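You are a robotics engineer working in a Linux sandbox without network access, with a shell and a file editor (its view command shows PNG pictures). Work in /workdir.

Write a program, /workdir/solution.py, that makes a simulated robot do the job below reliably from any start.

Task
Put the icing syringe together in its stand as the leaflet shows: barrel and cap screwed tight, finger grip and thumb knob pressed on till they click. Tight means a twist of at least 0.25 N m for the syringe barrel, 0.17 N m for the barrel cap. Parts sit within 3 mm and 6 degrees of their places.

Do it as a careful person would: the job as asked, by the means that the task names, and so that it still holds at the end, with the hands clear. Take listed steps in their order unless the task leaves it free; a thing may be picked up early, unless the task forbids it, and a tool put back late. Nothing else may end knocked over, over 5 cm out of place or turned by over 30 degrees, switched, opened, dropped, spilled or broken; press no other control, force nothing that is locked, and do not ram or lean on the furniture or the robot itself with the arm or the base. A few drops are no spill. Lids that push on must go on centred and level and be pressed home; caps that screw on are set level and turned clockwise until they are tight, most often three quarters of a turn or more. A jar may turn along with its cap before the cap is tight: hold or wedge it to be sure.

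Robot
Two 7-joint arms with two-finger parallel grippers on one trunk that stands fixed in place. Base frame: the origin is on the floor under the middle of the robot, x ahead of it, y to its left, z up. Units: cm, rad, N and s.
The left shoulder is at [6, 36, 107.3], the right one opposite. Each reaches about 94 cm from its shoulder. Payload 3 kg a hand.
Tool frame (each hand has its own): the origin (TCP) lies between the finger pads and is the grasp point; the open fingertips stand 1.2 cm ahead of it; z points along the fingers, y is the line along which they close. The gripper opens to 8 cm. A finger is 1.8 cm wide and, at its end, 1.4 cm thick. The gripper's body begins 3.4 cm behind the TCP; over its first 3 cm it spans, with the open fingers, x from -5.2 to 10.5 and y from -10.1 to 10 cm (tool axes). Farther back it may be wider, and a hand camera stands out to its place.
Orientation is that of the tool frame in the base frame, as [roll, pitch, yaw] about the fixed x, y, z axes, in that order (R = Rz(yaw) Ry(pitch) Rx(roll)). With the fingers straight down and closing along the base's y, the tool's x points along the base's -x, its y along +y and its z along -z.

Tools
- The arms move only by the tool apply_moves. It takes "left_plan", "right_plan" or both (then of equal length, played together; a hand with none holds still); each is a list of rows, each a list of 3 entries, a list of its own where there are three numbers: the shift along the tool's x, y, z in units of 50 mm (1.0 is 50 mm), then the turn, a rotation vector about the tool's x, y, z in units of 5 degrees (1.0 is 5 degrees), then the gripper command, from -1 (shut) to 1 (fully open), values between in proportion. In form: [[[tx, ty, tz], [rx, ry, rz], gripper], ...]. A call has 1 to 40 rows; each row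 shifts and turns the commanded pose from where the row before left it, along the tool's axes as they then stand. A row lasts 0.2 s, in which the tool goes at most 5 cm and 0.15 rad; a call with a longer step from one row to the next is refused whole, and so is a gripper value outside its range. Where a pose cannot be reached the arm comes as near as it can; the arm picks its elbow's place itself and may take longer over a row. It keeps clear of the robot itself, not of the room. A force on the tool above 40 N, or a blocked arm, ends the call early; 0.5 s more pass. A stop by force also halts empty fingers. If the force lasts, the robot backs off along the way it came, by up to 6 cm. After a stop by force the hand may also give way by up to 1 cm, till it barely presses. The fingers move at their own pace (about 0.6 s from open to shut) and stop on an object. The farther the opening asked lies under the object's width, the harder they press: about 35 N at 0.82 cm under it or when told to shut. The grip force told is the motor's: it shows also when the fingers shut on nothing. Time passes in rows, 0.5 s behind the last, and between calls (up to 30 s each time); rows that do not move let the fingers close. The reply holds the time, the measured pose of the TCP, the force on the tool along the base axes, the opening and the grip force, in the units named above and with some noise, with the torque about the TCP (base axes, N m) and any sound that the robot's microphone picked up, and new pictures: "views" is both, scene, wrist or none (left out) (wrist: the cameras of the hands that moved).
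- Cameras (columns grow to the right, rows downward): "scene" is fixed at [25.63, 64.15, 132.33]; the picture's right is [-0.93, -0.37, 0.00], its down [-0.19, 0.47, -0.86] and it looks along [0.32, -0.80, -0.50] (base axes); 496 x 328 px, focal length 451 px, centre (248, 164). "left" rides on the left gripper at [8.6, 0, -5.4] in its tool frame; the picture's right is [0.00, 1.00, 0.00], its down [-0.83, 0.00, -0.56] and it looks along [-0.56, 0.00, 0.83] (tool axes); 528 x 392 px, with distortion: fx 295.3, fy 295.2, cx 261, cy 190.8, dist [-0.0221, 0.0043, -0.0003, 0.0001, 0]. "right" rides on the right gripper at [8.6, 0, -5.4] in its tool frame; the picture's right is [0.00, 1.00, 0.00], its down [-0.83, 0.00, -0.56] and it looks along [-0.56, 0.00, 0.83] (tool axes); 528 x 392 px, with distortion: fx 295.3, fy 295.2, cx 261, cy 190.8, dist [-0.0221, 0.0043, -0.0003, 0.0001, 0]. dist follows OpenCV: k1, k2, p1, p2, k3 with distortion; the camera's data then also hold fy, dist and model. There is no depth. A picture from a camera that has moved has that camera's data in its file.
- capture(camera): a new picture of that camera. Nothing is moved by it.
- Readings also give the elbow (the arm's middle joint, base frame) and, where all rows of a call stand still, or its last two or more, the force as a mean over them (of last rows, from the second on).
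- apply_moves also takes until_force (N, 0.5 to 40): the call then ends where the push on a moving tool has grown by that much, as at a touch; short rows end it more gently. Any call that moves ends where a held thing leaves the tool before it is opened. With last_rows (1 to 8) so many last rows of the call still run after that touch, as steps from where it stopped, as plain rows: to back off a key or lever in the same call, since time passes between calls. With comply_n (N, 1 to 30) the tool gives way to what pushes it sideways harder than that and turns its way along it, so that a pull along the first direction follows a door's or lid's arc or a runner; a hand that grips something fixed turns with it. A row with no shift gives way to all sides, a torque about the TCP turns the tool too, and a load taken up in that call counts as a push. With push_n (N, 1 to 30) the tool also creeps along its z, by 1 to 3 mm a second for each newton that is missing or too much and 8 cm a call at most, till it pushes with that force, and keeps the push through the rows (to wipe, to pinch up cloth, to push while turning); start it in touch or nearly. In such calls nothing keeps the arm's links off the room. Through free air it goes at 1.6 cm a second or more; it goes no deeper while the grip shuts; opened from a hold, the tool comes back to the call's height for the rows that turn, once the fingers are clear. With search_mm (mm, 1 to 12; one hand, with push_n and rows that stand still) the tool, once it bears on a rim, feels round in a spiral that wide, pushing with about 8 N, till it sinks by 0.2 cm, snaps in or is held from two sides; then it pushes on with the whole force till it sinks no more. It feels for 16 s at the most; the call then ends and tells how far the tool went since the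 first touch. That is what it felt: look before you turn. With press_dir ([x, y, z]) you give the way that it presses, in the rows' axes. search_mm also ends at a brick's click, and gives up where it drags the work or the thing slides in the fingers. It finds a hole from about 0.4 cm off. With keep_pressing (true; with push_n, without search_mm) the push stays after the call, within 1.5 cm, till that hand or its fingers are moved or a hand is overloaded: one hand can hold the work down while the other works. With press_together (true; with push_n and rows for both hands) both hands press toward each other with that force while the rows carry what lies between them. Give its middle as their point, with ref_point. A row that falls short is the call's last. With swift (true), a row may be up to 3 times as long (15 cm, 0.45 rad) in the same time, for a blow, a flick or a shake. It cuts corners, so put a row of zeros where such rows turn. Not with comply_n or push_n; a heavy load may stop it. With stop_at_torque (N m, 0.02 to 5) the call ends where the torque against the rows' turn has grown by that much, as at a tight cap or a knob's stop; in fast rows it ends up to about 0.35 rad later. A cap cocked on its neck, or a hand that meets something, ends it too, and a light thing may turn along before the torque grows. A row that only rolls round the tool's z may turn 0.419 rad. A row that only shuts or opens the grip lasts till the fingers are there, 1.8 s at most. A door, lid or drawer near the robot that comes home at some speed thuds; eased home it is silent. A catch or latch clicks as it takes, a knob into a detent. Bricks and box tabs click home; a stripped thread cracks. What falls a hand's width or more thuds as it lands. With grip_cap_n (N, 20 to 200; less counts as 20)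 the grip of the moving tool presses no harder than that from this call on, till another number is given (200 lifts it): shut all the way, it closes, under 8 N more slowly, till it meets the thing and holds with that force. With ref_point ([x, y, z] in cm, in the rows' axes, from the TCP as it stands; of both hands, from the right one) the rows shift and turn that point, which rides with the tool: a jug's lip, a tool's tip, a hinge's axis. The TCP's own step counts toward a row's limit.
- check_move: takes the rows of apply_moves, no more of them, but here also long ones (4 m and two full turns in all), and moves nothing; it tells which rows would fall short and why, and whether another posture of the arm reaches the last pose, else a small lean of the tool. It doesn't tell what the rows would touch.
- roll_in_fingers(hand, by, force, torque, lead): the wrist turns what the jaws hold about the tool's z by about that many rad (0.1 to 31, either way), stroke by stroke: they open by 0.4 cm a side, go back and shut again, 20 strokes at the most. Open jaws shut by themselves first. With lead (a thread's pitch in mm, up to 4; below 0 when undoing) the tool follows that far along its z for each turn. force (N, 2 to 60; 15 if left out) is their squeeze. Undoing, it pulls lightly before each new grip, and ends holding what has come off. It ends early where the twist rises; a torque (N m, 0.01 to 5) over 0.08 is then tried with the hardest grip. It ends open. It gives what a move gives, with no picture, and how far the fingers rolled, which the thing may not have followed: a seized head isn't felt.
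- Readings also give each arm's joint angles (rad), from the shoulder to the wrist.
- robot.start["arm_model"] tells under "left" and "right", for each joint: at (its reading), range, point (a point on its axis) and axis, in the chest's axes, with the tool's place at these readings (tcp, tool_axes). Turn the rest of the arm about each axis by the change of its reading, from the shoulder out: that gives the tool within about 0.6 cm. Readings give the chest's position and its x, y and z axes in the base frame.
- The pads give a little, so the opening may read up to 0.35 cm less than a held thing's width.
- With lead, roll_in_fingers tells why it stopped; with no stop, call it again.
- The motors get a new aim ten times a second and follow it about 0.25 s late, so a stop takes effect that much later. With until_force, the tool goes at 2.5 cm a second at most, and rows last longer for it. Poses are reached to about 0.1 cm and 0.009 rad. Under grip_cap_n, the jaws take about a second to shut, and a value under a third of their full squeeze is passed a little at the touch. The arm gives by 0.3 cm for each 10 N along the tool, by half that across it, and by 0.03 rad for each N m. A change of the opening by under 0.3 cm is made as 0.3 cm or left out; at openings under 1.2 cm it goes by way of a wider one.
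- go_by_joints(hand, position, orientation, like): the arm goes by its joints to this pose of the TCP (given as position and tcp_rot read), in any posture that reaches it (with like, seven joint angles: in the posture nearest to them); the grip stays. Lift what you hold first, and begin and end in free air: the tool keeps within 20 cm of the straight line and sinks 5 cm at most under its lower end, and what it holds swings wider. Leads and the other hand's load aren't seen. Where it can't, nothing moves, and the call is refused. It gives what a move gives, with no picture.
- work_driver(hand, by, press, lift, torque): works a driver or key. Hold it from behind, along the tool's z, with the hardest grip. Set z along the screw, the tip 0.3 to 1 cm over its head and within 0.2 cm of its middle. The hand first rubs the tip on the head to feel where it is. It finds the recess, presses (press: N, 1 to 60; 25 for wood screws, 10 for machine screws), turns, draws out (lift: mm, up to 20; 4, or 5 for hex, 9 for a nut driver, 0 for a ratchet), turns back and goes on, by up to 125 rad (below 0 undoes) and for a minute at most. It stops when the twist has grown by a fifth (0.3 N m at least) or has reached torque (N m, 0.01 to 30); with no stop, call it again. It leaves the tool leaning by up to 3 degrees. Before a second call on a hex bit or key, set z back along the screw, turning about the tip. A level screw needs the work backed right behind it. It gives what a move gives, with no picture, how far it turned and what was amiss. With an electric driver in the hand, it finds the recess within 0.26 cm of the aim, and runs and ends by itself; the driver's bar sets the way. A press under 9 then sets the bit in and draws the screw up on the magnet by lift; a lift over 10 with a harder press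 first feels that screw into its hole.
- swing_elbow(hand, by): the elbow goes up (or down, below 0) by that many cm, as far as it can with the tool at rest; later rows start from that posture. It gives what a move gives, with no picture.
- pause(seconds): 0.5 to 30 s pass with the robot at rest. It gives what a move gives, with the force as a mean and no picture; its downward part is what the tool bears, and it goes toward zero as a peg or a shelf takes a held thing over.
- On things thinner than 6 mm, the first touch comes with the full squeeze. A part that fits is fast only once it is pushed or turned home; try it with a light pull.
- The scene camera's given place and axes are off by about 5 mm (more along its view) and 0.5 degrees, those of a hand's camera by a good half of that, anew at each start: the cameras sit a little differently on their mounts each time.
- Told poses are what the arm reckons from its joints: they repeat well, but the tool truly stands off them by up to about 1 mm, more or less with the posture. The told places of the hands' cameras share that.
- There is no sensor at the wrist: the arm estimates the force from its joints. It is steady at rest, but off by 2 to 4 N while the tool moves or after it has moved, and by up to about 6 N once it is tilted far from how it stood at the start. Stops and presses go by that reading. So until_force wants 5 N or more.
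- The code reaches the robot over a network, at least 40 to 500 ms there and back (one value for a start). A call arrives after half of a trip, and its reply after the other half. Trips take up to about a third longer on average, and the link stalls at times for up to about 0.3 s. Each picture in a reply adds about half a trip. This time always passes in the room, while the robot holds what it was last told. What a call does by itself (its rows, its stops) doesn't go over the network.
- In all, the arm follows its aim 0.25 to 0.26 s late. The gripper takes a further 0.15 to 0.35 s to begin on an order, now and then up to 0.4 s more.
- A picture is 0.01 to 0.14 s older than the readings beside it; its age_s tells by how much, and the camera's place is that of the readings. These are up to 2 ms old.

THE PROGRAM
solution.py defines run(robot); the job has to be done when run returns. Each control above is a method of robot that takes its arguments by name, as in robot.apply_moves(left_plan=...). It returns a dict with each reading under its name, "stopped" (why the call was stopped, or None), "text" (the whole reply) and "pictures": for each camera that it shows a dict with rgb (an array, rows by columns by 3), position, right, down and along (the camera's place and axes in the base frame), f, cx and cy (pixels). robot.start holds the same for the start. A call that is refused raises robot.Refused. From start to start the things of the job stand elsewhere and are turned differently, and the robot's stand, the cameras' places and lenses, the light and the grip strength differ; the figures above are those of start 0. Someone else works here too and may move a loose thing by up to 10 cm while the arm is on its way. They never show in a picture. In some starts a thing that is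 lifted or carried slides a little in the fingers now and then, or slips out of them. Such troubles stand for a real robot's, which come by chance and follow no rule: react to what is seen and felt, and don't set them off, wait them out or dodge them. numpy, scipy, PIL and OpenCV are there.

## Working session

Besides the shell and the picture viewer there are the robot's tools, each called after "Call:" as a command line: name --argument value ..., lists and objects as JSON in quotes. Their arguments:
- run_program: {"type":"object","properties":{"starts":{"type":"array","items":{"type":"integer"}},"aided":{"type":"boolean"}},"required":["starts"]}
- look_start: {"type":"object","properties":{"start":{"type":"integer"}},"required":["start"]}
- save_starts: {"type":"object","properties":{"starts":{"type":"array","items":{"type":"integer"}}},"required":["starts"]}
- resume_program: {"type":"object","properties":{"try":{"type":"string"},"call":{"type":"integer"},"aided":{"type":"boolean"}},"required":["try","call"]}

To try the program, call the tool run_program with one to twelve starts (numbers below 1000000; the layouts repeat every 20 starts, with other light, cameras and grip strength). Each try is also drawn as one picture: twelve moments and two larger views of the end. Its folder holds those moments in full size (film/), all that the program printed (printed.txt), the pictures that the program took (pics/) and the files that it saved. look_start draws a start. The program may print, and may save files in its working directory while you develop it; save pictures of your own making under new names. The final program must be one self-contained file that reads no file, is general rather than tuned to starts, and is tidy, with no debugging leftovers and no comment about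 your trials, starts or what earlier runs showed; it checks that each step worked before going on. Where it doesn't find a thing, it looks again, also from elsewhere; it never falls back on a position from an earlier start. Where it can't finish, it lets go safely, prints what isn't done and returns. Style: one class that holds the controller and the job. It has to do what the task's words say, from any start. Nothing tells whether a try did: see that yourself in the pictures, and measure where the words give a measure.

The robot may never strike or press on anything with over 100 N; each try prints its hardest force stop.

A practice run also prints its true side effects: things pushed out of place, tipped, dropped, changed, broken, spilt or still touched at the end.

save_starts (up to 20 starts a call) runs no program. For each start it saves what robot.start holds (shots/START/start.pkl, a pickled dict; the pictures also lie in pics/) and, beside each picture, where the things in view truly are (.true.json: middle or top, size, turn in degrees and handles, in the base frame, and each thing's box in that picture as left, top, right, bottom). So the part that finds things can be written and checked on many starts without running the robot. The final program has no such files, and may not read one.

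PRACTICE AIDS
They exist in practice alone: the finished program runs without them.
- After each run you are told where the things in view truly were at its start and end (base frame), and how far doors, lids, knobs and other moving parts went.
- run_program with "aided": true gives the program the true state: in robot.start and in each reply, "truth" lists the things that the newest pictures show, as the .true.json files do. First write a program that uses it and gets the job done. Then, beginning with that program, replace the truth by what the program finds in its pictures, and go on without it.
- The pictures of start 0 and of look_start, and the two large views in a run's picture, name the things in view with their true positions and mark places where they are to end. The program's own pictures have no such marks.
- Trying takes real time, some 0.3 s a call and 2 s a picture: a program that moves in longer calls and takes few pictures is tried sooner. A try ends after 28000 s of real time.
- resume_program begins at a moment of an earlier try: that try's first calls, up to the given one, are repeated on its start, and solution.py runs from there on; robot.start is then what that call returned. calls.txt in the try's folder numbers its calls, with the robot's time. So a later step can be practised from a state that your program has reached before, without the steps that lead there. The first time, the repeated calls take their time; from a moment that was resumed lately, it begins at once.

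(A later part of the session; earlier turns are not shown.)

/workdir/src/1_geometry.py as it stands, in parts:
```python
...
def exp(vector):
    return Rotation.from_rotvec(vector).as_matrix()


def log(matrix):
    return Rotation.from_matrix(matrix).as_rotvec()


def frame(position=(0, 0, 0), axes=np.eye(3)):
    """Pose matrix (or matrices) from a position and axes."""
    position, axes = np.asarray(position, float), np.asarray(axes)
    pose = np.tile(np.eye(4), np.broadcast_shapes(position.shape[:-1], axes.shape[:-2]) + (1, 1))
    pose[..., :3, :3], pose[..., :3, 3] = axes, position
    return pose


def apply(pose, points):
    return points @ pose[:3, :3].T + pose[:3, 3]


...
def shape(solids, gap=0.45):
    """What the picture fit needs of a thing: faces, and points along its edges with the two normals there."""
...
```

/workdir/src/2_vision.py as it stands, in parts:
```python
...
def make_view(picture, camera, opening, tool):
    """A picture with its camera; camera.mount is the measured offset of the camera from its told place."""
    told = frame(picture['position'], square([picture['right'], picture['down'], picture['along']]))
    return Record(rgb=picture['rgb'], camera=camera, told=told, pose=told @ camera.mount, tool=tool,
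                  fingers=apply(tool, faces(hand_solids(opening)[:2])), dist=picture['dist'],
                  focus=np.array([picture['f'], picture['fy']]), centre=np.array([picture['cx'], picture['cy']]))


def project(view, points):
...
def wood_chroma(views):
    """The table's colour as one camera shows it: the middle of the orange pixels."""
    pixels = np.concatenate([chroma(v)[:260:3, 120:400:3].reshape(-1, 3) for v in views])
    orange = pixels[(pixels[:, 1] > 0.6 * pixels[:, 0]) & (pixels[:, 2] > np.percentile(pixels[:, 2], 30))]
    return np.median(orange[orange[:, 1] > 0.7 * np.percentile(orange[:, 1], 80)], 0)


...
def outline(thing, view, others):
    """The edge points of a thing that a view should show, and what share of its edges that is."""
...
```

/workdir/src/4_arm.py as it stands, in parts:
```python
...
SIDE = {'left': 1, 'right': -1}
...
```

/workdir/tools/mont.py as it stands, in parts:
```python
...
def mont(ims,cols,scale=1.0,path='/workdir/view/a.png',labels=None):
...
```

```bash
cd /workdir; cut -c1-220 runs/020_start0/log.txt | head -150
```

```text
> survey t0 cpu1 #0 right
 #5 picture 1
 #8 picture 2
 #11 picture 3
 #14 picture 4
 #19 picture 5
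 #22 picture 6
 #25 picture 7
 #28 picture 8
 search True stand at [62.92, -3.17, 76.82] tilt 0.0 yaw 31.8 m 0.39 sh 1.00 | true [62.7, -2.8, 77.2] t0 y-88 (1.2s)
 search True ring at [55.49, 10.16, 74.74] tilt 0.0 yaw 85.2 m 0.35 sh 1.00 | true [55.6, 10.5, 75.1] t0 y36 (1.8s)
 search True cap at [52.79, -18.68, 75.26] tilt 0.0 yaw 11.3 m 0.41 sh 1.00 | true [52.6, -18.3, 75.4] t0 y94 (2.4s)
 search True knob at [53.15, -25.39, 74.83] tilt 0.0 yaw -0.5 m 0.51 sh 1.00 | true [52.9, -25.0, 74.9] t0 y-157 (1.2s)
 #31 picture 9
 #34 picture 10
 #37 picture 11
 search False stand at [62.92, -3.17, 76.82] tilt 0.0 yaw 31.8 m 0.39 sh 1.00 | true [62.7, -2.8, 77.2] t0 y-88 (0.3s)
 #42 picture 12
 #45 picture 13
 #48 picture 14
 search False stand at [62.92, -3.17, 76.82] tilt 0.0 yaw 31.8 m 0.39 sh 1.00 | true [62.7, -2.8, 77.2] t0 y-88 (0.3s)
 search True ring at [55.66, 10.43, 75.04] tilt 0.0 yaw 36.7 m 0.64 sh 1.00 | true [55.6, 10.5, 75.1] t0 y36 (1.7s)
 search True cap at [52.59, -18.33, 75.31] tilt 0.0 yaw -6.6 m 0.67 sh 1.00 | true [52.6, -18.3, 75.4] t0 y94 (2.4s)
 search True knob at [52.88, -25.03, 74.87] tilt 0.0 yaw 7.3 m 0.75 sh 1.00 | true [52.9, -25.0, 74.9] t0 y-157 (1.1s)
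 search True barrel at [63.95, -19.59, 75.92] tilt 89.6 yaw 170.6 m 0.76 sh 1.00 | true [63.9, -19.5, 76.0] t90 y81 (1.7s)
 search True plunger at [78.52, -25.6, 80.74] tilt 0.0 yaw 16.6 m 0.57 sh 0.50 | true [78.5, -25.6, 80.7] t0 y-179 (1.5s)
 search True grip at [49.88, -8.59, 75.29] tilt 0.0 yaw 20.1 m 0.74 sh 1.00 | true [49.9, -8.6, 75.3] t0 y-160 (1.5s)
 search True nozzle at [48.75, 2.91, 76.84] tilt 0.0 yaw -11.6 m 0.64 sh 1.00 | true [48.7, 2.9, 76.8] t0 y87 (2.5s)
 search True seal at [65.52, 20.8, 78.35] tilt 0.0 yaw -8.4 m 0.75 sh 1.00 | true [65.5, 20.8, 78.4] t0 y-79 (1.2s)
left [0.22, 0.17, -0.44] [0.19, 0.23, -0.16]
right [-0.06, 0.04, -0.42] [-0.65, 0.46, 0.27]
> mount ring t58 cpu24 #48 left
 > pick ring t58 cpu24 #48 left
  plan left kind 0 slant 0 cost 0.9 rest None (0.1s)
  #51 picture 15
  #54 picture 16
  track True ring at [55.64, 10.47, 75.13] tilt 0.0 yaw 36.7 m 0.63 sh 1.00 | true [55.6, 10.5, 75.1] t0 y36 (0.1s)
  #58 t86 {'until_force': 7} [55.7, 10.47, 76.47] F [1.7, -1.9, 3.4] op 6.19  
  #59 t88 {'grip_cap_n': 30} [55.69, 10.49, 76.48] F [1.3, -1.7, 4.2] op 4.95  
 > insert ring t89 cpu25 #60 left
  #63 picture 17
  #66 picture 18
  hold change [-0.12, 0.01, 0.07] [-0.2, -0.2, 0.0] m [0.58, 0.52, 0.61] ring at [62.7, -2.94, 83.92] tilt 0.4 yaw 32.9 m 1.00 sh 0.00 | true [62.7, -2.8, 84.0] t0 y33
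  track True stand at [62.72, -2.84, 77.28] tilt 0.1 yaw 32.3 m 0.58 sh 0.75 | true [62.7, -2.8, 77.2] t0 y-88 (0.1s)
  #68 t98 {'until_force': 8} [62.78, -2.75, 82.64] F [1.9, -1.5, 1.0] op 4.95 stopped in row 4 (left hand): the force on the tool changed by as much as was asked; the commanded pose now li 
  height_over_seat 0.57 
  height_over_seat 0.57 
  !! insert RuntimeError('the ring did not go in')
> draw_back t98 cpu25 #68 left
> mount ring t100 cpu25 #69 left
 > insert ring t100 cpu25 #69 left
  #72 picture 19
  #75 picture 20
  hold change [-0.0, 0.01, -0.01] [-0.1, 0.1, -0.0] m [0.63, 0.0, 0.57] ring at [62.69, -2.85, 83.99] tilt 0.3 yaw 92.0 m 1.00 sh 0.00 | true [62.6, -2.8, 84.0] t0 y92
  track True stand at [62.73, -2.82, 77.33] tilt 0.2 yaw 32.0 m 0.53 sh 0.75 | true [62.7, -2.8, 77.2] t0 y-88 (0.1s)
  #77 t108 {'until_force': 8} [62.69, -2.72, 82.08] F [0.9, -0.9, 0.9] op 4.95 stopped in row 6 (left hand): the force on the tool changed by as much as was asked; the commanded pose now li 
  height_over_seat 0.02 
  height_over_seat 0.02 
 #80 picture 21
mounted ring ([62.7, -2.7, 80.7], 0, [79.6, 81.7])
> mount nozzle t110 cpu25 #80 left
 > pick nozzle t110 cpu25 #80 left
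  plan left kind 0 slant 0.0 cost 0.0 rest None (0.3s)
  #83 picture 22
  #86 picture 23
  track True nozzle at [48.72, 2.93, 76.95] tilt 0.0 yaw -19.3 m 0.64 sh 1.00 | true [48.7, 2.9, 76.8] t0 y87 (0.1s)
  #88 t121 {'until_force': 7} [48.68, 2.95, 80.02] F [0.1, -1.3, 1.7] op 3.31  
  #89 t122 {'grip_cap_n': 25} [48.66, 2.97, 80.03] F [0.1, -1.9, 2.7] op 2.07  
 > insert nozzle t123 cpu26 #90 left
  #93 picture 24
  #96 picture 25
  hold change [-0.03, 0.01, 0.12] [-0.2, -0.0, 0.0] m [0.75, 0.0, 0.57] nozzle at [62.79, -2.85, 86.78] tilt 0.3 yaw -13.6 m 1.00 sh 0.00 | true [62.8, -2.8, 86.8] t1 y94
  track True stand at [62.71, -2.81, 77.85] tilt 0.3 yaw 32.1 m 0.64 sh 0.96 | true [62.7, -2.8, 77.2] t0 y-88 (0.1s)
  #98 t134 {'until_force': 6} [62.71, -2.73, 82.98] F [1.1, 0.9, 1.2] op 2.06 stopped in row 11 (left hand): the force on the tool changed by as much as was asked; the commanded pose now l 
  height_over_seat -0.04 
  height_over_seat -0.04 
 #101 picture 26
mounted nozzle ([62.7, -2.8, 79.8], 0, [77.0, 82.7])
> mount seal t137 cpu26 #101 left
 > pick seal t137 cpu26 #101 left
  plan left kind 0 slant 0.0 cost 3.0 rest None (0.2s)
  #104 picture 27
  #107 picture 28
  track True seal at [65.46, 20.82, 78.36] tilt 0.0 yaw 5.6 m 0.65 sh 1.00 | true [65.5, 20.8, 78.4] t0 y-79 (0.1s)
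  #109 t147 {'until_force': 7} [65.45, 20.83, 79.4] F [0.2, -2.1, 1.6] op 5.14  
  #110 t149 {'grip_cap_n': 20} [65.45, 20.85, 79.48] F [1.0, -1.6, 3.0] op 3.38  
  !! close_on RuntimeError('the fingers did not close on the part')
> draw_back t150 cpu27 #111 left
> mount seal t152 cpu27 #112 left
 > pick seal t152 cpu27 #112 left
  plan left kind 0 slant 0.0 cost 3.0 rest None (0.2s)
  #115 picture 29
  #118 picture 30
  track True seal at [65.47, 20.8, 78.34] tilt 0.0 yaw -0.8 m 0.70 sh 1.00 | true [65.5, 20.8, 78.4] t0 y-80 (0.1s)
  #120 t162 {'until_force': 7} [65.47, 20.84, 79.41] F [-0.5, -2.4, 1.5] op 5.17  
  #121 t164 {'grip_cap_n': 20} [65.5, 20.81, 79.43] F [-1.1, -2.0, 1.9] op 3.79  
 > insert seal t165 cpu27 #122 left
  #125 picture 31
  #128 picture 32
  hold change [-0.23, -0.03, 0.31] [0.0, 10.4, -0.0] m [0.16, 0.22, 0.24] seal at [62.96, -2.77, 85.2] tilt 10.3 yaw 47.2 m 1.00 sh 0.00 | true [62.8, -2.8, 85.6] t0 y-32
  track True stand at [62.75, -2.81, 78.36] tilt 0.3 yaw 32.1 m 0.61 sh 0.93 | true [62.7, -2.8, 77.2] t0 y-88 (0.1s)
  #132 t177 {'until_force': 24} [62.45, -2.8, 83.19] F [1.3, -3.0, 3.0] op 3.79 stopped in row 8 (left hand): the force on the tool changed by as much as was asked; the commanded pose now li 
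  height_over_seat -0.04 
  height_over_seat -0.04 
 #135 picture 33
mounted seal ([62.5, -2.8, 82.4], 25, [81.0, 83.8])
> mount barrel t180 cpu28 #135 left
 > pick barrel t180 cpu28 #135 left
  plan left kind 0 slant 90.0 cost 3.7 rest 0 (1.3s)
  #138 picture 34
  #141 picture 35
  track True barrel at [63.93, -19.67, 75.86] tilt 87.4 yaw 171.7 m 0.52 sh 1.00 | true [63.9, -19.5, 76.0] t90 y81 (0.1s)
  #144 t191 {'until_force': 7} [64.37, -16.26, 76.55] F [0.8, -1.3, 2.2] op 5.19  
  #145 t193 {'grip_cap_n': 32} [64.35, -16.23, 76.57] F [0.9, -3.6, 3.1] op 3.9  
 > set_down 0 t194 cpu29 #146 left
  #149 picture 36
  hold change [0.09, 0.01, -0.08] [0.0, 0.7, 0.0] m [0.51, 0.0, 0.52] barrel at [52.0, 7.42, 82.12] tilt 0.7 yaw 129.2 m 1.00 sh 0.00 | true [52.0, 7.5, 82.2] t2 y-143
  #151 t203 {'until_force': 5} [51.68, 7.23, 82.47] F [-0.9, -2.7, 2.7] op 3.9 stopped in row 4 (left hand): the force on the tool changed by as much as was asked; the commanded pose now li 
 > pick barrel t205 cpu29 #153 left
  plan left kind 0 slant 0.0 cost 0.0 rest None (0.3s)
  #156 picture 37
  #159 picture 38
  track False barrel at [51.75, 7.38, 78.93] tilt 0.0 yaw 108.1 m 0.61 sh 1.00 | true [51.7, 7.4, 79.0] t0 y-143 (0.1s)
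  plan left kind 0 slant 0.0 cost 0.0 rest None (0.3s)
  #162 picture 39
  #165 picture 40
  track False barrel at [51.75, 7.39, 78.96] tilt 0.0 yaw 79.6 m 0.60 sh 1.00 | true [51.7, 7.4, 79.0] t0 y-143 (0.1s)
  plan left kind 0 slant 0.0 cost 0.0 rest None (0.3s)
  #168 picture 41
  #171 picture 42
  track True barrel at [51.74, 7.41, 78.97] tilt 0.1 yaw 68.5 m 0.61 sh 1.00 | true [51.7, 7.4, 79.0] t0 y-143 (0.1s)
  #175 t233 {'until_force': 7} [51.81, 7.33, 82.93] F [0.4, -3.4, 3.3] op 5.1  
  #176 t234 {'grip_cap_n': 32} [51.8, 7.34, 82.93] F [0.4, -3.2, 3.4] op 3.93  
 > insert barrel t236 cpu31 #177 left
  #180 picture 43
  #183 picture 44
  hold change [0.02, -0.02, -0.06] [0.2, -0.9, -0.0] m [0.41, 0.78, 0.57] barrel at [62.69, -2.78, 90.33] tilt 1.0 yaw 62.5 m 1.00 sh 0.00 | true [62.7, -2.7, 90.3] t1 y-149
  track True stand at [62.71, -2.83, 78.37] tilt 0.3 yaw 32.0 m 0.61 sh 0.82 | true [62.7, -2.8, 77.2] t0 y-88 (0.1s)
  #185 t245 {'until_force': 6} [62.7, -2.86, 91.82] F [0.9, -0.9, 3.9] op 3.92 stopped in row 3 (left hand): the force on the tool changed by as much as was asked; the commanded pose now li 
  height_over_seat 2.04 
  height_over_seat 2.04 
  !! insert RuntimeError('the barrel did not go in')
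> draw_back t245 cpu31 #185 left
> mount barrel t246 cpu31 #186 left
 > insert barrel t246 cpu31 #186 left
  #189 picture 45
  #192 picture 46
  hold change [0.03, 0.02, -0.02] [0.0, 0.2, -0.0] m [0.0, 0.81, 0.6] barrel at [62.71, -2.84, 93.22] tilt 0.3 yaw 47.1 m 1.00 sh 0.00 | true [62.7, -2.8, 93.2] t1 y-164
  track True stand at [62.72, -2.82, 78.33] tilt 0.3 yaw 32.1 m 0.60 sh 0.95 | true [62.7, -2.8, 77.2] t0 y-88 (0.1s)
  #194 t255 {'until_force': 6} [62.65, -2.82, 91.8] F [0.5, -1.8, 2.3] op 3.92 stopped in row 4 (left hand): the force on the tool changed by as much as was asked; the commanded pose now li 
```

View /workdir/runs/020_start0/film.png

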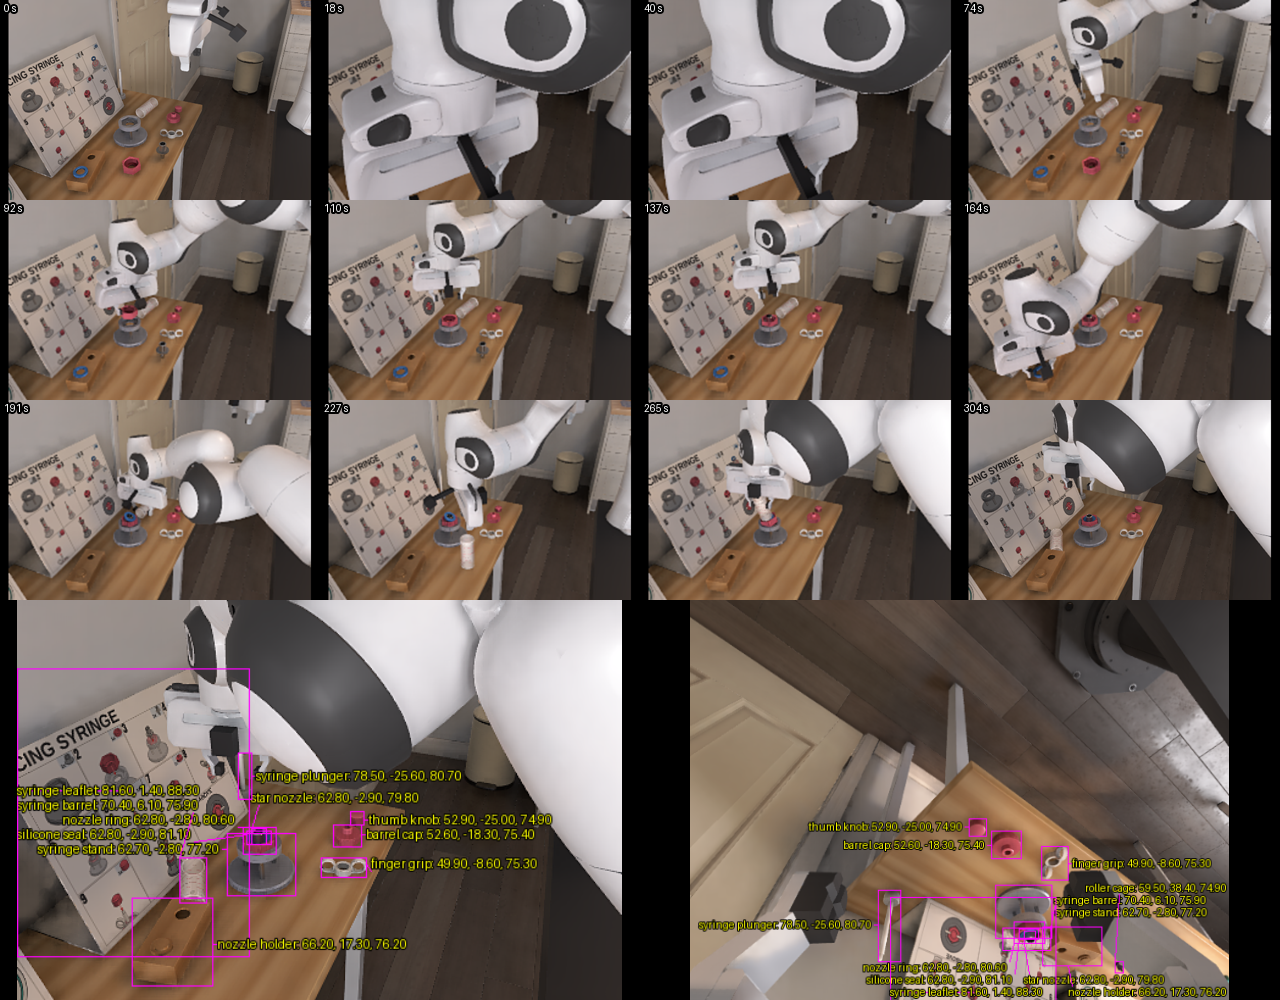

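```bash
cd /workdir; cut -c1-200 runs/020_start0/log.txt | sed -n '151,260p' | grep -v picture; echo ======; cut -c1-200 runs/020_start5/log.txt | grep -v picture | sed -n '22,150p'
```

```text
  height_over_seat 2.04 
  #195 t258 {'push_n': 10, 'search_mm': 3} [62.78, -2.8, 91.01] F [0.9, -0.8, 2.7] op 3.92 stopped in row 4 (left hand): it sank and bears again, or is held from two sides; the commanded pose is now t
  height_over_seat 1.25 
  #196 t259 {'until_force': 6} [62.79, -2.81, 90.96] F [0.5, -2.1, 1.3] op 3.92 stopped in row 3 (left hand): the force on the tool changed by as much as was asked; the commanded pose now li 
  height_over_seat 1.2 
 #197 t262 {'push_n': 27} [62.95, -2.91, 90.56] F [-4.0, 1.4, 26.0] op 3.92  
mounted barrel ([63.1, -2.9, 86.7], 2, [81.6, 91.7])
> tighten barrel t262 cpu32 #197 left
 #198 t265 {'push_n': 12} [63.7, 0.35, 88.82] F [-1.4, -0.7, 5.3] op 3.93 stopped in row 12 (left hand): the force on the tool passed its limit at 73 N (the readings are from after the 
 twist -0.13 {'barrel': 0, 'cap': 0}
 #204 t273 {'grip_cap_n': 32} [63.58, 0.35, 90.4] F [1.1, -1.3, 2.7] op 0.0  
 !! close_on RuntimeError('the fingers did not close on the part')
> draw_back t274 cpu32 #205 left
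> tighten barrel t276 cpu32 #206 left
 #208 t278 {'grip_cap_n': 32} [63.59, 0.33, 90.35] F [-0.3, -2.2, 2.6] op 0.0  
 !! close_on RuntimeError('the fingers did not close on the part')
> draw_back t280 cpu32 #209 left
> tighten barrel t281 cpu32 #210 left
 #212 t284 {'grip_cap_n': 32} [63.63, 0.29, 90.42] F [-0.6, -2.2, 3.1] op 0.0  
 !! close_on RuntimeError('the fingers did not close on the part')
> draw_back t285 cpu32 #213 left
> tighten barrel t287 cpu32 #214 left
 #217 t290 {'grip_cap_n': 32} [63.58, 0.28, 90.44] F [-0.5, -2.2, 0.8] op 0.0  
 !! close_on RuntimeError('the fingers did not close on the part')
> draw_back t292 cpu32 #218 left
> tighten barrel t293 cpu32 #219 left
 #221 t296 {'grip_cap_n': 32} [63.61, 0.33, 90.43] F [0.0, -3.4, 2.6] op 0.0  
 !! close_on RuntimeError('the fingers did not close on the part')
> draw_back t297 cpu32 #222 left
> tighten barrel t299 cpu32 #223 left
 #225 t301 {'grip_cap_n': 32} [63.62, 0.29, 90.41] F [2.1, -3.0, 3.3] op 0.0  
 !! close_on RuntimeError('the fingers did not close on the part')
> draw_back t303 cpu32 #226 left
!! attempt RuntimeError(RuntimeError('the fingers did not close on the part'))
CRASH Traceback (most recent call last):
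  File "solution.py", line 1291, in run
    try: _run(r)
         ~~~~^^^
  File "solution.py", line 1222, in run
    SyringeJob(robot).run()
    ~~~~~~~~~~~~~~~~~~~~~^^
  File "solution.py", line 1263, in g
    try: out=f(job,*a,**k)
             ~^^^^^^^^^^^^
  File "solution.py", line 1217, in run
    self.attempt(self.tighten, name)
    ~~~~~~~~~~~~^^^^^^^^^^^^^^^^^^^^
  File "solution.py", line 1263, in g
    try: out=f(job,*a,**k)
             ~^^^^^^^^^^^^
  File "solution.py", line 1204, in attempt
    raise RuntimeError(trouble)
RuntimeError: the fingers did not close on the part

END t304 cpu32 pics 46
======
  #58 t90 {'until_force': 7} [50.79, 2.23, 76.43] F [-0.5, -0.1, 2.1] op 6.19  
  #59 t91 {'grip_cap_n': 30} [50.79, 2.23, 76.43] F [-0.3, -0.1, 0.7] op 4.93  
 > insert ring t92 cpu25 #60 left
  hold change [0.04, -0.04, -0.08] [0.1, 0.2, 0.3] m [0.56, 0.0, 0.67] ring at [63.9, -7.88, 84.09] tilt 0.3 yaw 29.5 m 1.00 sh 0.00 | true [63.9, -7.9, 84.0] t0 y-151
  track True stand at [63.99, -7.95, 77.28] tilt 0.1 yaw 89.9 m 0.61 sh 0.75 | true [64.0, -8.0, 77.2] t0 y-90 (0.1s)
  #68 t102 {'until_force': 8} [64.03, -8.0, 82.03] F [-0.1, -0.3, 1.1] op 4.93 stopped in row 6 (left hand): the force on the tool changed by as much as was asked; the commanded pose now li 
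  height_over_seat 0.06 
  height_over_seat 0.06 
mounted ring ([64.0, -8.0, 80.7], 0, [79.6, 81.7])
> mount nozzle t105 cpu25 #71 left
 > pick nozzle t105 cpu25 #71 left
  plan left kind 0 slant -30.0 cost 0.6 rest None (0.1s)
  track True nozzle at [57.81, 2.51, 75.71] tilt 65.4 yaw -97.1 m 0.56 sh 0.97 | true [57.8, 2.5, 75.7] t63 y31 (0.1s)
  #80 t117 {'until_force': 7} [55.23, 2.95, 77.27] F [-0.5, -1.1, 0.1] op 3.25  
  #81 t118 {'grip_cap_n': 25} [55.22, 2.95, 77.26] F [-0.5, -1.1, 0.2] op 1.99  
 > insert nozzle t119 cpu25 #82 left
  hold change [0.01, -0.01, -0.01] [0.1, -2.0, -0.1] m [0.74, 0.61, 0.61] nozzle at [63.86, -7.87, 87.0] tilt 2.5 yaw -45.1 m 1.00 sh 0.00 | true [63.9, -7.9, 86.9] t3 y63
  track True stand at [63.98, -7.96, 77.82] tilt 0.1 yaw 89.6 m 0.65 sh 0.73 | true [64.0, -8.0, 77.2] t0 y-90 (0.1s)
  #91 t135 {'until_force': 6} [64.17, -7.79, 83.2] F [-1.3, -1.7, 0.1] op 1.99 stopped in row 11 (left hand): the force on the tool changed by as much as was asked; the commanded pose now l 
  height_over_seat 0.33 
  height_over_seat 0.33 
mounted nozzle ([64.0, -7.9, 79.8], 0, [77.0, 82.7])
> mount seal t138 cpu26 #94 left
 > pick seal t138 cpu26 #94 left
  plan left kind 0 slant 0.0 cost 1.2 rest None (0.2s)
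  track True seal at [65.44, 11.24, 78.33] tilt 0.0 yaw -13.6 m 0.69 sh 1.00 | true [65.5, 11.2, 78.4] t0 y-102 (0.1s)
  #102 t150 {'until_force': 7} [65.46, 11.25, 79.41] F [-1.0, -0.2, 2.0] op 5.18  
  #103 t151 {'grip_cap_n': 20} [65.46, 11.25, 79.41] F [-1.0, -0.2, 2.0] op 3.74  
 > insert seal t153 cpu26 #104 left
  hold change [-0.27, -0.03, 0.44] [0.2, 8.8, -0.0] m [0.15, 0.25, 0.22] seal at [63.73, -8.01, 84.98] tilt 8.9 yaw -15.2 m 1.00 sh 0.00 | true [64.0, -7.8, 85.5] t1 y-102
  track True stand at [63.96, -7.95, 78.34] tilt 0.2 yaw 89.9 m 0.62 sh 0.93 | true [64.0, -8.0, 77.2] t0 y-90 (0.1s)
  #114 t166 {'until_force': 24} [64.46, -7.72, 83.55] F [1.2, 1.5, 3.9] op 3.78 stopped in row 8 (left hand): the force on the tool changed by as much as was asked; the commanded pose now li 
  height_over_seat 0.19 
  height_over_seat 0.19 
mounted seal ([64.3, -7.8, 82.6], 23, [81.2, 84.0])
> mount barrel t169 cpu27 #117 left
 > pick barrel t169 cpu27 #117 left
  plan right kind 1 slant -75.0 cost 1.6 rest 15 (1.7s)
  track True barrel at [59.3, -33.06, 75.74] tilt 93.4 yaw 134.5 m 0.60 sh 1.00 | true [59.3, -33.0, 76.0] t90 y45 (0.1s)
  plan right kind 1 slant -90.0 cost 0.0 rest 90 (1.6s)
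  track True barrel at [59.23, -32.95, 75.7] tilt 92.1 yaw 136.3 m 0.51 sh 1.00 | true [59.3, -33.0, 76.0] t90 y45 (0.1s)
  #133 t197 {'until_force': 7} [60.62, -31.45, 76.01] F [1.1, -1.5, -0.1] op 5.11  
  #134 t198 {'grip_cap_n': 32} [60.63, -31.47, 76.0] F [1.1, -1.6, 0.7] op 3.88  
 > set_down 90 t200 cpu30 #135 right
  hold change [-0.03, -0.01, 0.36] [-0.0, -0.2, -0.2] m [0.33, 0.19, 0.31] barrel at [53.5, -18.44, 78.69] tilt 89.8 yaw 130.3 m 1.00 sh 0.00 | true [53.4, -18.5, 79.3] t88 y-69
  #141 t206 {'until_force': 5} [55.03, -17.23, 76.2] F [-0.2, 0.0, 0.8] op 3.88  
 > pick barrel t209 cpu31 #143 right
  plan right kind 1 slant -75.0 cost 0.5 rest 15 (2.6s)
  search True barrel at [52.89, -18.11, 75.9] tilt 91.6 yaw -49.8 m 0.69 sh 1.00 | true [53.0, -18.1, 75.9] t90 y130 (1.4s)
  track False barrel at [52.89, -18.11, 75.9] tilt 91.6 yaw -49.8 m 0.69 sh 1.00 | true [53.0, -18.1, 75.9] t90 y130 (1.4s)
  plan right kind 1 slant -75.0 cost 0.5 rest 15 (2.6s)
  track True barrel at [52.9, -18.06, 75.9] tilt 93.8 yaw -48.9 m 0.59 sh 1.00 | true [53.0, -18.1, 75.9] t90 y130 (0.1s)
  #159 t236 {'until_force': 7} [54.47, -16.66, 76.14] F [-0.3, -1.1, 1.0] op 5.18  
  #160 t238 {'grip_cap_n': 32} [54.46, -16.66, 76.13] F [-0.3, -1.0, 1.3] op 3.88  
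 > set_down 15 t240 cpu38 #161 right
  hold change [-0.25, 0.0, 0.27] [-0.1, -2.5, 0.2] m [0.59, 0.0, 0.59] barrel at [53.53, -18.17, 82.51] tilt 12.6 yaw 3.8 m 1.00 sh 0.00 | true [53.6, -18.6, 82.5] t12 y-88
  #166 t247 {'until_force': 5} [53.51, -18.51, 81.33] F [2.4, -2.2, 1.9] op 3.88 stopped in row 4 (right hand): the force on the tool changed by as much as was asked; the commanded pose now l 
 > pick barrel t250 cpu38 #168 right
  plan right kind 0 slant 0.0 cost 0.1 rest None (0.2s)
  search True barrel at [53.61, -20.18, 79.01] tilt 0.0 yaw 5.1 m 0.67 sh 1.00 | true [53.7, -20.2, 79.0] t0 y-89 (1.3s)
  track False barrel at [53.61, -20.18, 79.01] tilt 0.0 yaw 5.1 m 0.67 sh 1.00 | true [53.7, -20.2, 79.0] t0 y-89 (1.4s)
  plan right kind 0 slant 0.0 cost 0.0 rest None (0.3s)
  track False barrel at [53.62, -20.18, 78.98] tilt 0.0 yaw 26.2 m 0.62 sh 1.00 | true [53.7, -20.2, 79.0] t0 y-89 (0.1s)
  plan right kind 0 slant 0.0 cost 0.0 rest None (0.3s)
  track True barrel at [53.61, -20.25, 78.98] tilt 0.1 yaw 22.8 m 0.51 sh 1.00 | true [53.7, -20.2, 79.0] t0 y-89 (0.1s)
  #190 t281 {'until_force': 7} [53.67, -20.33, 82.99] F [0.4, 1.0, 1.3] op 5.18  
  #191 t282 {'grip_cap_n': 32} [53.67, -20.33, 83.0] F [0.0, 0.8, 0.7] op 3.92  
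 > insert barrel t284 cpu41 #192 right
  hold change [-0.92, 0.03, 0.5] [0.1, -10.9, 0.0] m [0.32, 0.38, 0.25] barrel at [63.66, -7.07, 89.7] tilt 10.8 yaw 29.2 m 1.00 sh 0.00 | true [63.9, -7.9, 90.2] t0 y-83
  track True stand at [63.91, -7.98, 78.42] tilt 0.1 yaw 90.0 m 0.58 sh 0.94 | true [64.0, -8.0, 77.2] t0 y-90 (0.1s)
  #200 t294 {'until_force': 6} [64.03, -8.08, 92.47] F [0.9, 0.9, 1.0] op 3.92 stopped in row 3 (right hand): the force on the tool changed by as much as was asked; the commanded pose now l 
  height_over_seat 1.98 
  height_over_seat 1.98 
  !! insert RuntimeError('the barrel did not go in')
> draw_back t294 cpu41 #200 right
> mount barrel t295 cpu41 #201 right
 > insert barrel t295 cpu41 #201 right
  hold change [0.01, 0.0, 0.02] [0.4, 0.9, 0.1] m [0.67, 0.76, 0.5] barrel at [63.82, -7.92, 90.3] tilt 0.8 yaw 29.5 m 1.00 sh 0.00 | true [64.1, -8.7, 91.0] t11 y-84
  track True stand at [63.92, -7.97, 78.42] tilt 0.1 yaw 90.2 m 0.60 sh 0.74 | true [64.0, -8.0, 77.2] t0 y-90 (0.1s)
  #209 t304 {'until_force': 6} [64.13, -8.14, 91.87] F [2.2, 0.1, 1.7] op 3.92 stopped in row 5 (right hand): the force on the tool changed by as much as was asked; the commanded pose now l 
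  height_over_seat 1.37 
  height_over_seat 1.37 
 #210 t307 {'push_n': 27} [64.23, -8.15, 91.87] F [-2.8, -0.3, 26.3] op 3.92  
mounted barrel ([64.4, -8.7, 87.9], 10, [82.6, 93.2])
> tighten barrel t307 cpu42 #210 right
 #211 t311 {'push_n': 12} [64.15, -8.43, 91.23] F [0.4, 1.4, -0.2] op 3.85  
 twist 0.04 {'barrel': 0, 'cap': 0}
 #217 t321 {'grip_cap_n': 32} [64.14, -8.42, 90.44] F [0.8, -0.3, -0.9] op 0.0  
 !! close_on RuntimeError('the fingers did not close on the part')
> draw_back t322 cpu42 #218 right
> tighten barrel t324 cpu42 #219 right
 #222 t328 {'grip_cap_n': 32} [64.16, -8.45, 90.54] F [1.4, -0.2, 1.5] op 0.0  
 !! close_on RuntimeError('the fingers did not close on the part')
> draw_back t329 cpu42 #223 right
> tighten barrel t330 cpu42 #224 right
 #228 t335 {'grip_cap_n': 32} [64.17, -8.45, 90.5] F [1.5, 0.0, 0.9] op 0.0  
 !! close_on RuntimeError('the fingers did not close on the part')
> draw_back t337 cpu42 #229 right
> tighten barrel t338 cpu42 #230 right
 #234 t343 {'grip_cap_n': 32} [64.18, -8.4, 90.57] F [0.8, 0.8, 1.3] op 0.0  
 !! close_on RuntimeError('the fingers did not close on the part')
> draw_back t344 cpu42 #235 right
> tighten barrel t346 cpu42 #236 right
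 #240 t350 {'grip_cap_n': 32} [64.17, -8.33, 90.39] F [1.4, -0.2, 0.3] op 0.0  
 !! close_on RuntimeError('the fingers did not close on the part')
> draw_back t352 cpu42 #241 right
> tighten barrel t354 cpu42 #242 right
 #244 t356 {'grip_cap_n': 32} [64.16, -8.4, 90.54] F [1.5, -1.2, 1.2] op 0.0  
 !! close_on RuntimeError('the fingers did not close on the part')
> draw_back t358 cpu42 #245 right
!! attempt RuntimeError(RuntimeError('the fingers did not close on the part'))
CRASH Traceback (most recent call last):
  File "solution.py", line 1291, in run
    try: _run(r)
         ~~~~^^^
  File "solution.py", line 1222, in run
    SyringeJob(robot).run()
    ~~~~~~~~~~~~~~~~~~~~~^^
  File "solution.py", line 1263, in g
    try: out=f(job,*a,**k)
             ~^^^^^^^^^^^^
  File "solution.py", line 1217, in run
    self.attempt(self.tighten, name)
    ~~~~~~~~~~~~^^^^^^^^^^^^^^^^^^^^
  File "solution.py", line 1263, in g
    try: out=f(job,*a,**k)
             ~^^^^^^^^^^^^
  File "solution.py", line 1204, in attempt
    raise RuntimeError(trouble)
```

```bash
cd /workdir; ls runs/020_start0/ runs/020_start0/pics | head -70 | tr '\n' ' '; cat tools/mont.py; cat > tools/replay.py <<'E'
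import sys,pickle,glob,re; sys.path[:0]=['/workdir/tools']
exec(''.join(open(f).read() for f in sorted(glob.glob('/workdir/src/[1-9]_*.py'))))
from mont import mont
def load(run):
    """list of (picture dict, last reading, truth)"""
    d=glob.glob('/workdir/runs/'+run)[0]; f=open(d+'/replies.pkl','rb'); out=[None]; files=sorted(glob.glob(d+'/pics/*.png')); files=[x for x in files if not x.split('/')[-1].startswith('000')]
    rd=None; first=True
    while True:
        try: r=pickle.load(f)
        except EOFError: break
        if isinstance(r,str): continue
        if 'left_position' in r: rd=r
        if r.get('pictures') and not first:
            for c,p in r['pictures'].items():
                p['rgb']=cv2.imread(files[len(out)-1])[...,::-1].copy(); out.append(Record(pic=p,cam=c,rd=rd,truth={t['name']:t for t in r.get('truth') or []}))
        first=False
    cams={h:Record(mount=np.eye(4),wood=None) for h in SIDE}
    for l in open(d+'/log.txt'):
        m=re.match(r'(left|right) (\[.*?\]) (\[.*?\])',l)
        if m: cams[m[1]].mount=frame(eval(m[2]),exp(np.radians(eval(m[3]))))
    V=[None]
    for s in out[1:]:
        h=s.cam; v=make_view(s.pic,cams[h],s.rd[h+'_opening'],frame(s.rd[h+'_position'],Rotation.from_euler('xyz',s.rd[h+'_tcp_rot']).as_matrix())); v.truth=s.truth; v.hand=h; V.append(v)
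    for h,c in cams.items(): c.wood=wood_chroma([v for v in V[1:9] if v.hand==h] or V[1:3])
    return V
def draw(v,things,crop=None,scale=2):
    im=cv2.resize(v.rgb,None,fx=scale,fy=scale,interpolation=cv2.INTER_CUBIC)
    for t in things:
        i,_=outline(t,v,())
        for p in project(v,apply(t.pose,t.shape.at[i])): cv2.circle(im,tuple(((p+.5)*scale-.5).round().astype(int)),1,(0,255,0),-1)
    return im if crop is None else im[crop[1]*scale:crop[3]*scale,crop[0]*scale:crop[2]*scale]
E
python - <<'E'
import sys; sys.path[:0]=['/workdir/tools']
from replay import *
A=load('020_start0'); B=load('020_start5'); print(len(A),len(B))
ims=[draw(A[i],[],(130,130,400,392),1) for i in (17,18,24,25,31,32,33,43,44,36)]+[draw(B[i],[],(130,130,400,392),1) for i in (22,23,27,28,29)]
mont([i[...,::-1] for i in ims],5,1.0)
E
```

```text
runs/020_start0/: calls.txt film film.png log.txt pics printed.txt replies.pkl solution.py  runs/020_start0/pics: 000_left.json 000_left.png 000_right.json 000_right.png 000_scene.json 000_scene.png 006_left.json 006_left.png 009_left.json 009_left.png 012_left.json 012_left.png 016_left.json 016_left.png 022_right.json 022_right.png 025_right.json 025_right.png 028_right.json 028_right.png 032_right.json 032_right.png 036_right.json 036_right.png 040_right.json 040_right.png 043_right.json 043_right.png 049_left.json 049_left.png 053_left.json 053_left.png 056_left.json 056_left.png 060_left.json 060_left.png 064_left.json 064_left.png 075_left.json 075_left.png 078_left.json 078_left.png 085_left.json 085_left.png 089_left.json 089_left.png 095_left.json 095_left.png 098_left.json 098_left.png 102_left.json 102_left.png 110_left.json 110_left.png 114_left.json 114_left.png 120_left.json 120_left.png 123_left.json import sys,pickle,numpy as np,cv2
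def mont(ims,cols,scale=1.0,path='/workdir/view/a.png',labels=None):
    ims=[cv2.resize(i,None,fx=scale,fy=scale,interpolation=cv2.INTER_CUBIC) if scale!=1 else i.copy() for i in ims]
    h=max(i.shape[0] for i in ims); w=max(i.shape[1] for i in ims); rows=-(-len(ims)//cols)
    W=np.zeros((rows*h,cols*w,3),np.uint8)
    for k,i in enumerate(ims):
        i=np.ascontiguousarray(i)
        if labels: cv2.putText(i,str(labels[k]),(3,13),0,0.45,(0,0,0),3); cv2.putText(i,str(labels[k]),(3,13),0,0.45,(255,255,0),1)
        W[k//cols*h:k//cols*h+i.shape[0],k%cols*w:k%cols*w+i.shape[1]]=i
    cv2.imwrite(path,W[...,::-1])
47 50
```

View /workdir/view/a.png

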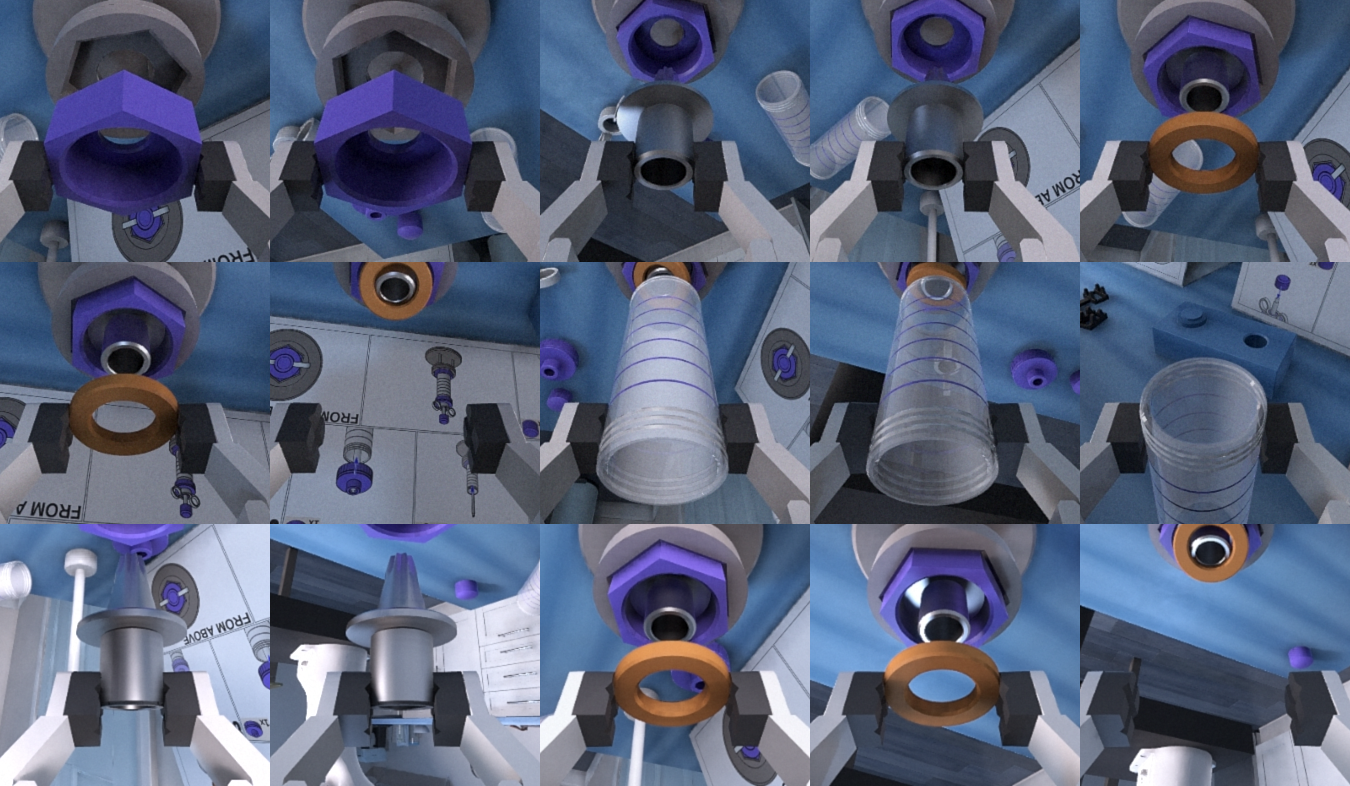

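```bash
cd /workdir; python - <<'E'
import pickle,numpy as np
f=open('runs/020_start0/replies.pkl','rb'); R=[]
while True:
    try: R.append(pickle.load(f))
    except EOFError: break
print(R[0]['arm_model']['left']['range'])
for i,r in enumerate(R):
    if isinstance(r,dict) and 'left_position' in r and (i in(58,66,98,109,132,137,140,144,148,151,155,158,164,170,175,179,182,185,188,191) or 193<i<202): print(i,r['left_position'],np.round(r['left_tcp_rot'],2),np.round(r['left_joint angles'],2),r['left_elbow'])
print(R[198]['text'][:700])
E
grep -n "" runs/020_start0/calls.txt | sed -n '222,228p' | cut -c1-400
```

```text
[[-2.86234, 2.86234], [-1.72788, 1.72788], [-2.86234, 2.86234], [0.10472, 3.03687], [-2.86234, 2.86234], [-0.57596, 3.12414], [-3.64774, 2.07694]]
58 [55.7, 10.47, 76.47] [-3.14  0.    1.16] [ 0.6   0.59 -0.12  2.15  0.16  0.41 -1.62] [26.5, 22.98, 129.09]
98 [62.71, -2.73, 82.98] [-3.14  0.    2.22] [ 0.83  0.75 -0.27  1.64  0.26  0.79 -0.48] [25.99, 17.29, 124.99]
109 [65.45, 20.83, 79.4] [3.14 0.   2.5 ] [ 0.6   0.66 -0.35  1.95  0.38  0.6  -0.64] [28.6, 23.88, 127.5]
132 [62.45, -2.8, 83.19] [-3.14  0.19 -2.98] [ 1.07  0.75 -0.49  1.77  0.33  0.58  0.61] [22.29, 14.31, 125.4]
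137 [60.57, -18.51, 84.52] [ 3.14 -0.    2.8 ] [ 0.95  1.02 -0.27  1.09  0.26  1.07  0.34] [25.91, 12.0, 117.0]
140 [64.53, -16.13, 84.32] [-3.14 -0.    1.4 ] [ 0.77  1.08 -0.07  0.96  0.07  1.11 -1.03] [29.29, 14.4, 115.03]
144 [64.37, -16.26, 76.55] [-3.1  -0.05  1.42] [ 0.76  1.34 -0.07  0.68  0.05  1.2  -1.  ] [30.0, 13.91, 106.7]
148 [51.63, 7.13, 85.52] [ 1.3  -1.57  2.53] [ 1.55  0.82 -0.62  2.09 -1.2   1.25 -0.44] [11.29, 8.39, 123.89]
151 [51.68, 7.23, 82.47] [-3.09 -1.56  0.65] [ 1.53  0.9  -0.6   2.05 -1.17  1.22 -0.42] [11.81, 7.2, 121.59]
155 [51.99, 7.47, 91.06] [-3.14  0.01  2.09] [ 0.96  0.23 -0.4   2.25  0.15  0.68 -0.61] [17.11, 25.91, 136.3]
158 [52.04, 7.45, 90.9] [-3.14 -0.    0.68] [ 0.8   0.22 -0.25  2.24  0.08  0.68 -1.96] [17.8, 26.68, 136.29]
164 [51.72, 7.41, 90.91] [-3.14 -0.    0.64] [ 0.77  0.22 -0.21  2.25  0.06  0.68 -1.98] [17.7, 26.99, 136.38]
170 [51.7, 7.45, 90.9] [3.14 0.   0.65] [ 0.79  0.22 -0.24  2.26  0.09  0.68 -1.99] [17.7, 26.9, 136.39]
175 [51.81, 7.33, 82.93] [-3.14 -0.    0.46] [ 0.76  0.4  -0.19  2.25  0.15  0.5  -2.22] [21.31, 23.51, 133.29]
179 [62.84, -2.84, 94.18] [3.14 0.   1.74] [ 0.88  0.58 -0.34  1.61  0.22  0.98 -0.93] [23.3, 19.3, 129.4]
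182 [62.71, -2.81, 94.24] [-3.14  0.    0.35] [ 0.68  0.56 -0.1   1.62  0.06  0.98 -2.22] [24.9, 21.69, 129.8]
185 [62.7, -2.86, 91.82] [ 3.14 -0.02  0.34] [ 0.71  0.58 -0.12  1.64  0.07  0.91 -2.23] [25.1, 20.99, 129.2]
188 [62.7, -2.84, 94.18] [ 3.14 -0.01  1.48] [ 0.86  0.58 -0.3   1.61  0.18  0.99 -1.17] [23.49, 19.6, 129.5]
191 [62.61, -2.84, 97.11] [ 3.14 -0.02  0.08] [ 0.66  0.51 -0.07  1.62  0.03  1.   -2.47] [24.21, 22.61, 130.92]
194 [62.65, -2.82, 91.8] [ 3.14 -0.02  0.09] [ 0.65  0.58 -0.05  1.65  0.03  0.9  -2.47] [25.52, 21.81, 129.31]
195 [62.78, -2.8, 91.01] [ 3.13 -0.03  0.08] [ 0.64  0.58 -0.05  1.66  0.02  0.87 -2.47] [25.72, 21.7, 129.1]
196 [62.79, -2.81, 90.96] [ 3.13 -0.03  0.08] [ 0.64  0.59 -0.04  1.66  0.02  0.87 -2.47] [25.8, 21.7, 129.1]
197 [62.95, -2.91, 90.56] [ 3.13 -0.03  0.08] [ 0.64  0.6  -0.04  1.66  0.02  0.85 -2.47] [25.99, 21.6, 128.79]
198 [63.7, 0.35, 88.82] [-3.14  0.04 -1.42] [-0.    0.75  0.68  1.63 -0.58  1.   -3.67] [32.3, 30.81, 126.01]
199 [63.68, 0.3, 88.8] [-3.14  0.05 -1.43] [ 0.    0.75  0.68  1.63 -0.58  1.   -3.67] [32.18, 30.7, 125.99]
200 [63.61, 0.32, 88.84] [ 3.14  0.05 -1.43] [-0.02  0.76  0.71  1.63 -0.6   1.02 -3.67] [32.5, 31.1, 125.79]
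201 [63.6, 0.32, 88.84] [ 3.14  0.05 -1.43] [-0.02  0.76  0.71  1.63 -0.6   1.02 -3.67] [32.5, 31.1, 125.79]
time: 265.4
left_position: [63.7, 0.35, 88.82]
left_tcp_rot: [-3.14, 0.045, -1.424]
left_wrist_force: [-1.4, -0.7, 5.3]
left_wrist_torque: [0.19, 0.22, -0.18]
left_opening: 3.93
left_gripper_force: 31.5
left_joint angles: [-0.002, 0.752, 0.684, 1.63, -0.585, 1.0, -3.672]
left_elbow: [32.3, 30.81, 126.01]
left hand out of reach, approached as far as the arm can: row 12 (row 12: joint 7 at its end (1 is at the shoulder); short by 0.0 cm and 0.227 rad)
right_position: [35.83, -44.1, 107.78]
right_tcp_rot: [3.14, 0.007, -2.444]
right_wrist_force: [0.8, -0.4, 1.2]
right_wrist_torque: [-0.03, 0.14, 0.16]
right_opening: 8.0
right_gripper_force: 0.1
right_joint angles: [0.113, -0.833, -0.339, 2.742,
222:222 297.4 s apply_moves
223:223 298.8 s apply_moves
224:224 300.0 s apply_moves
225:225 301.4 s apply_moves
226:226 302.8 s apply_moves
227:227 304.2 s apply_moves
```

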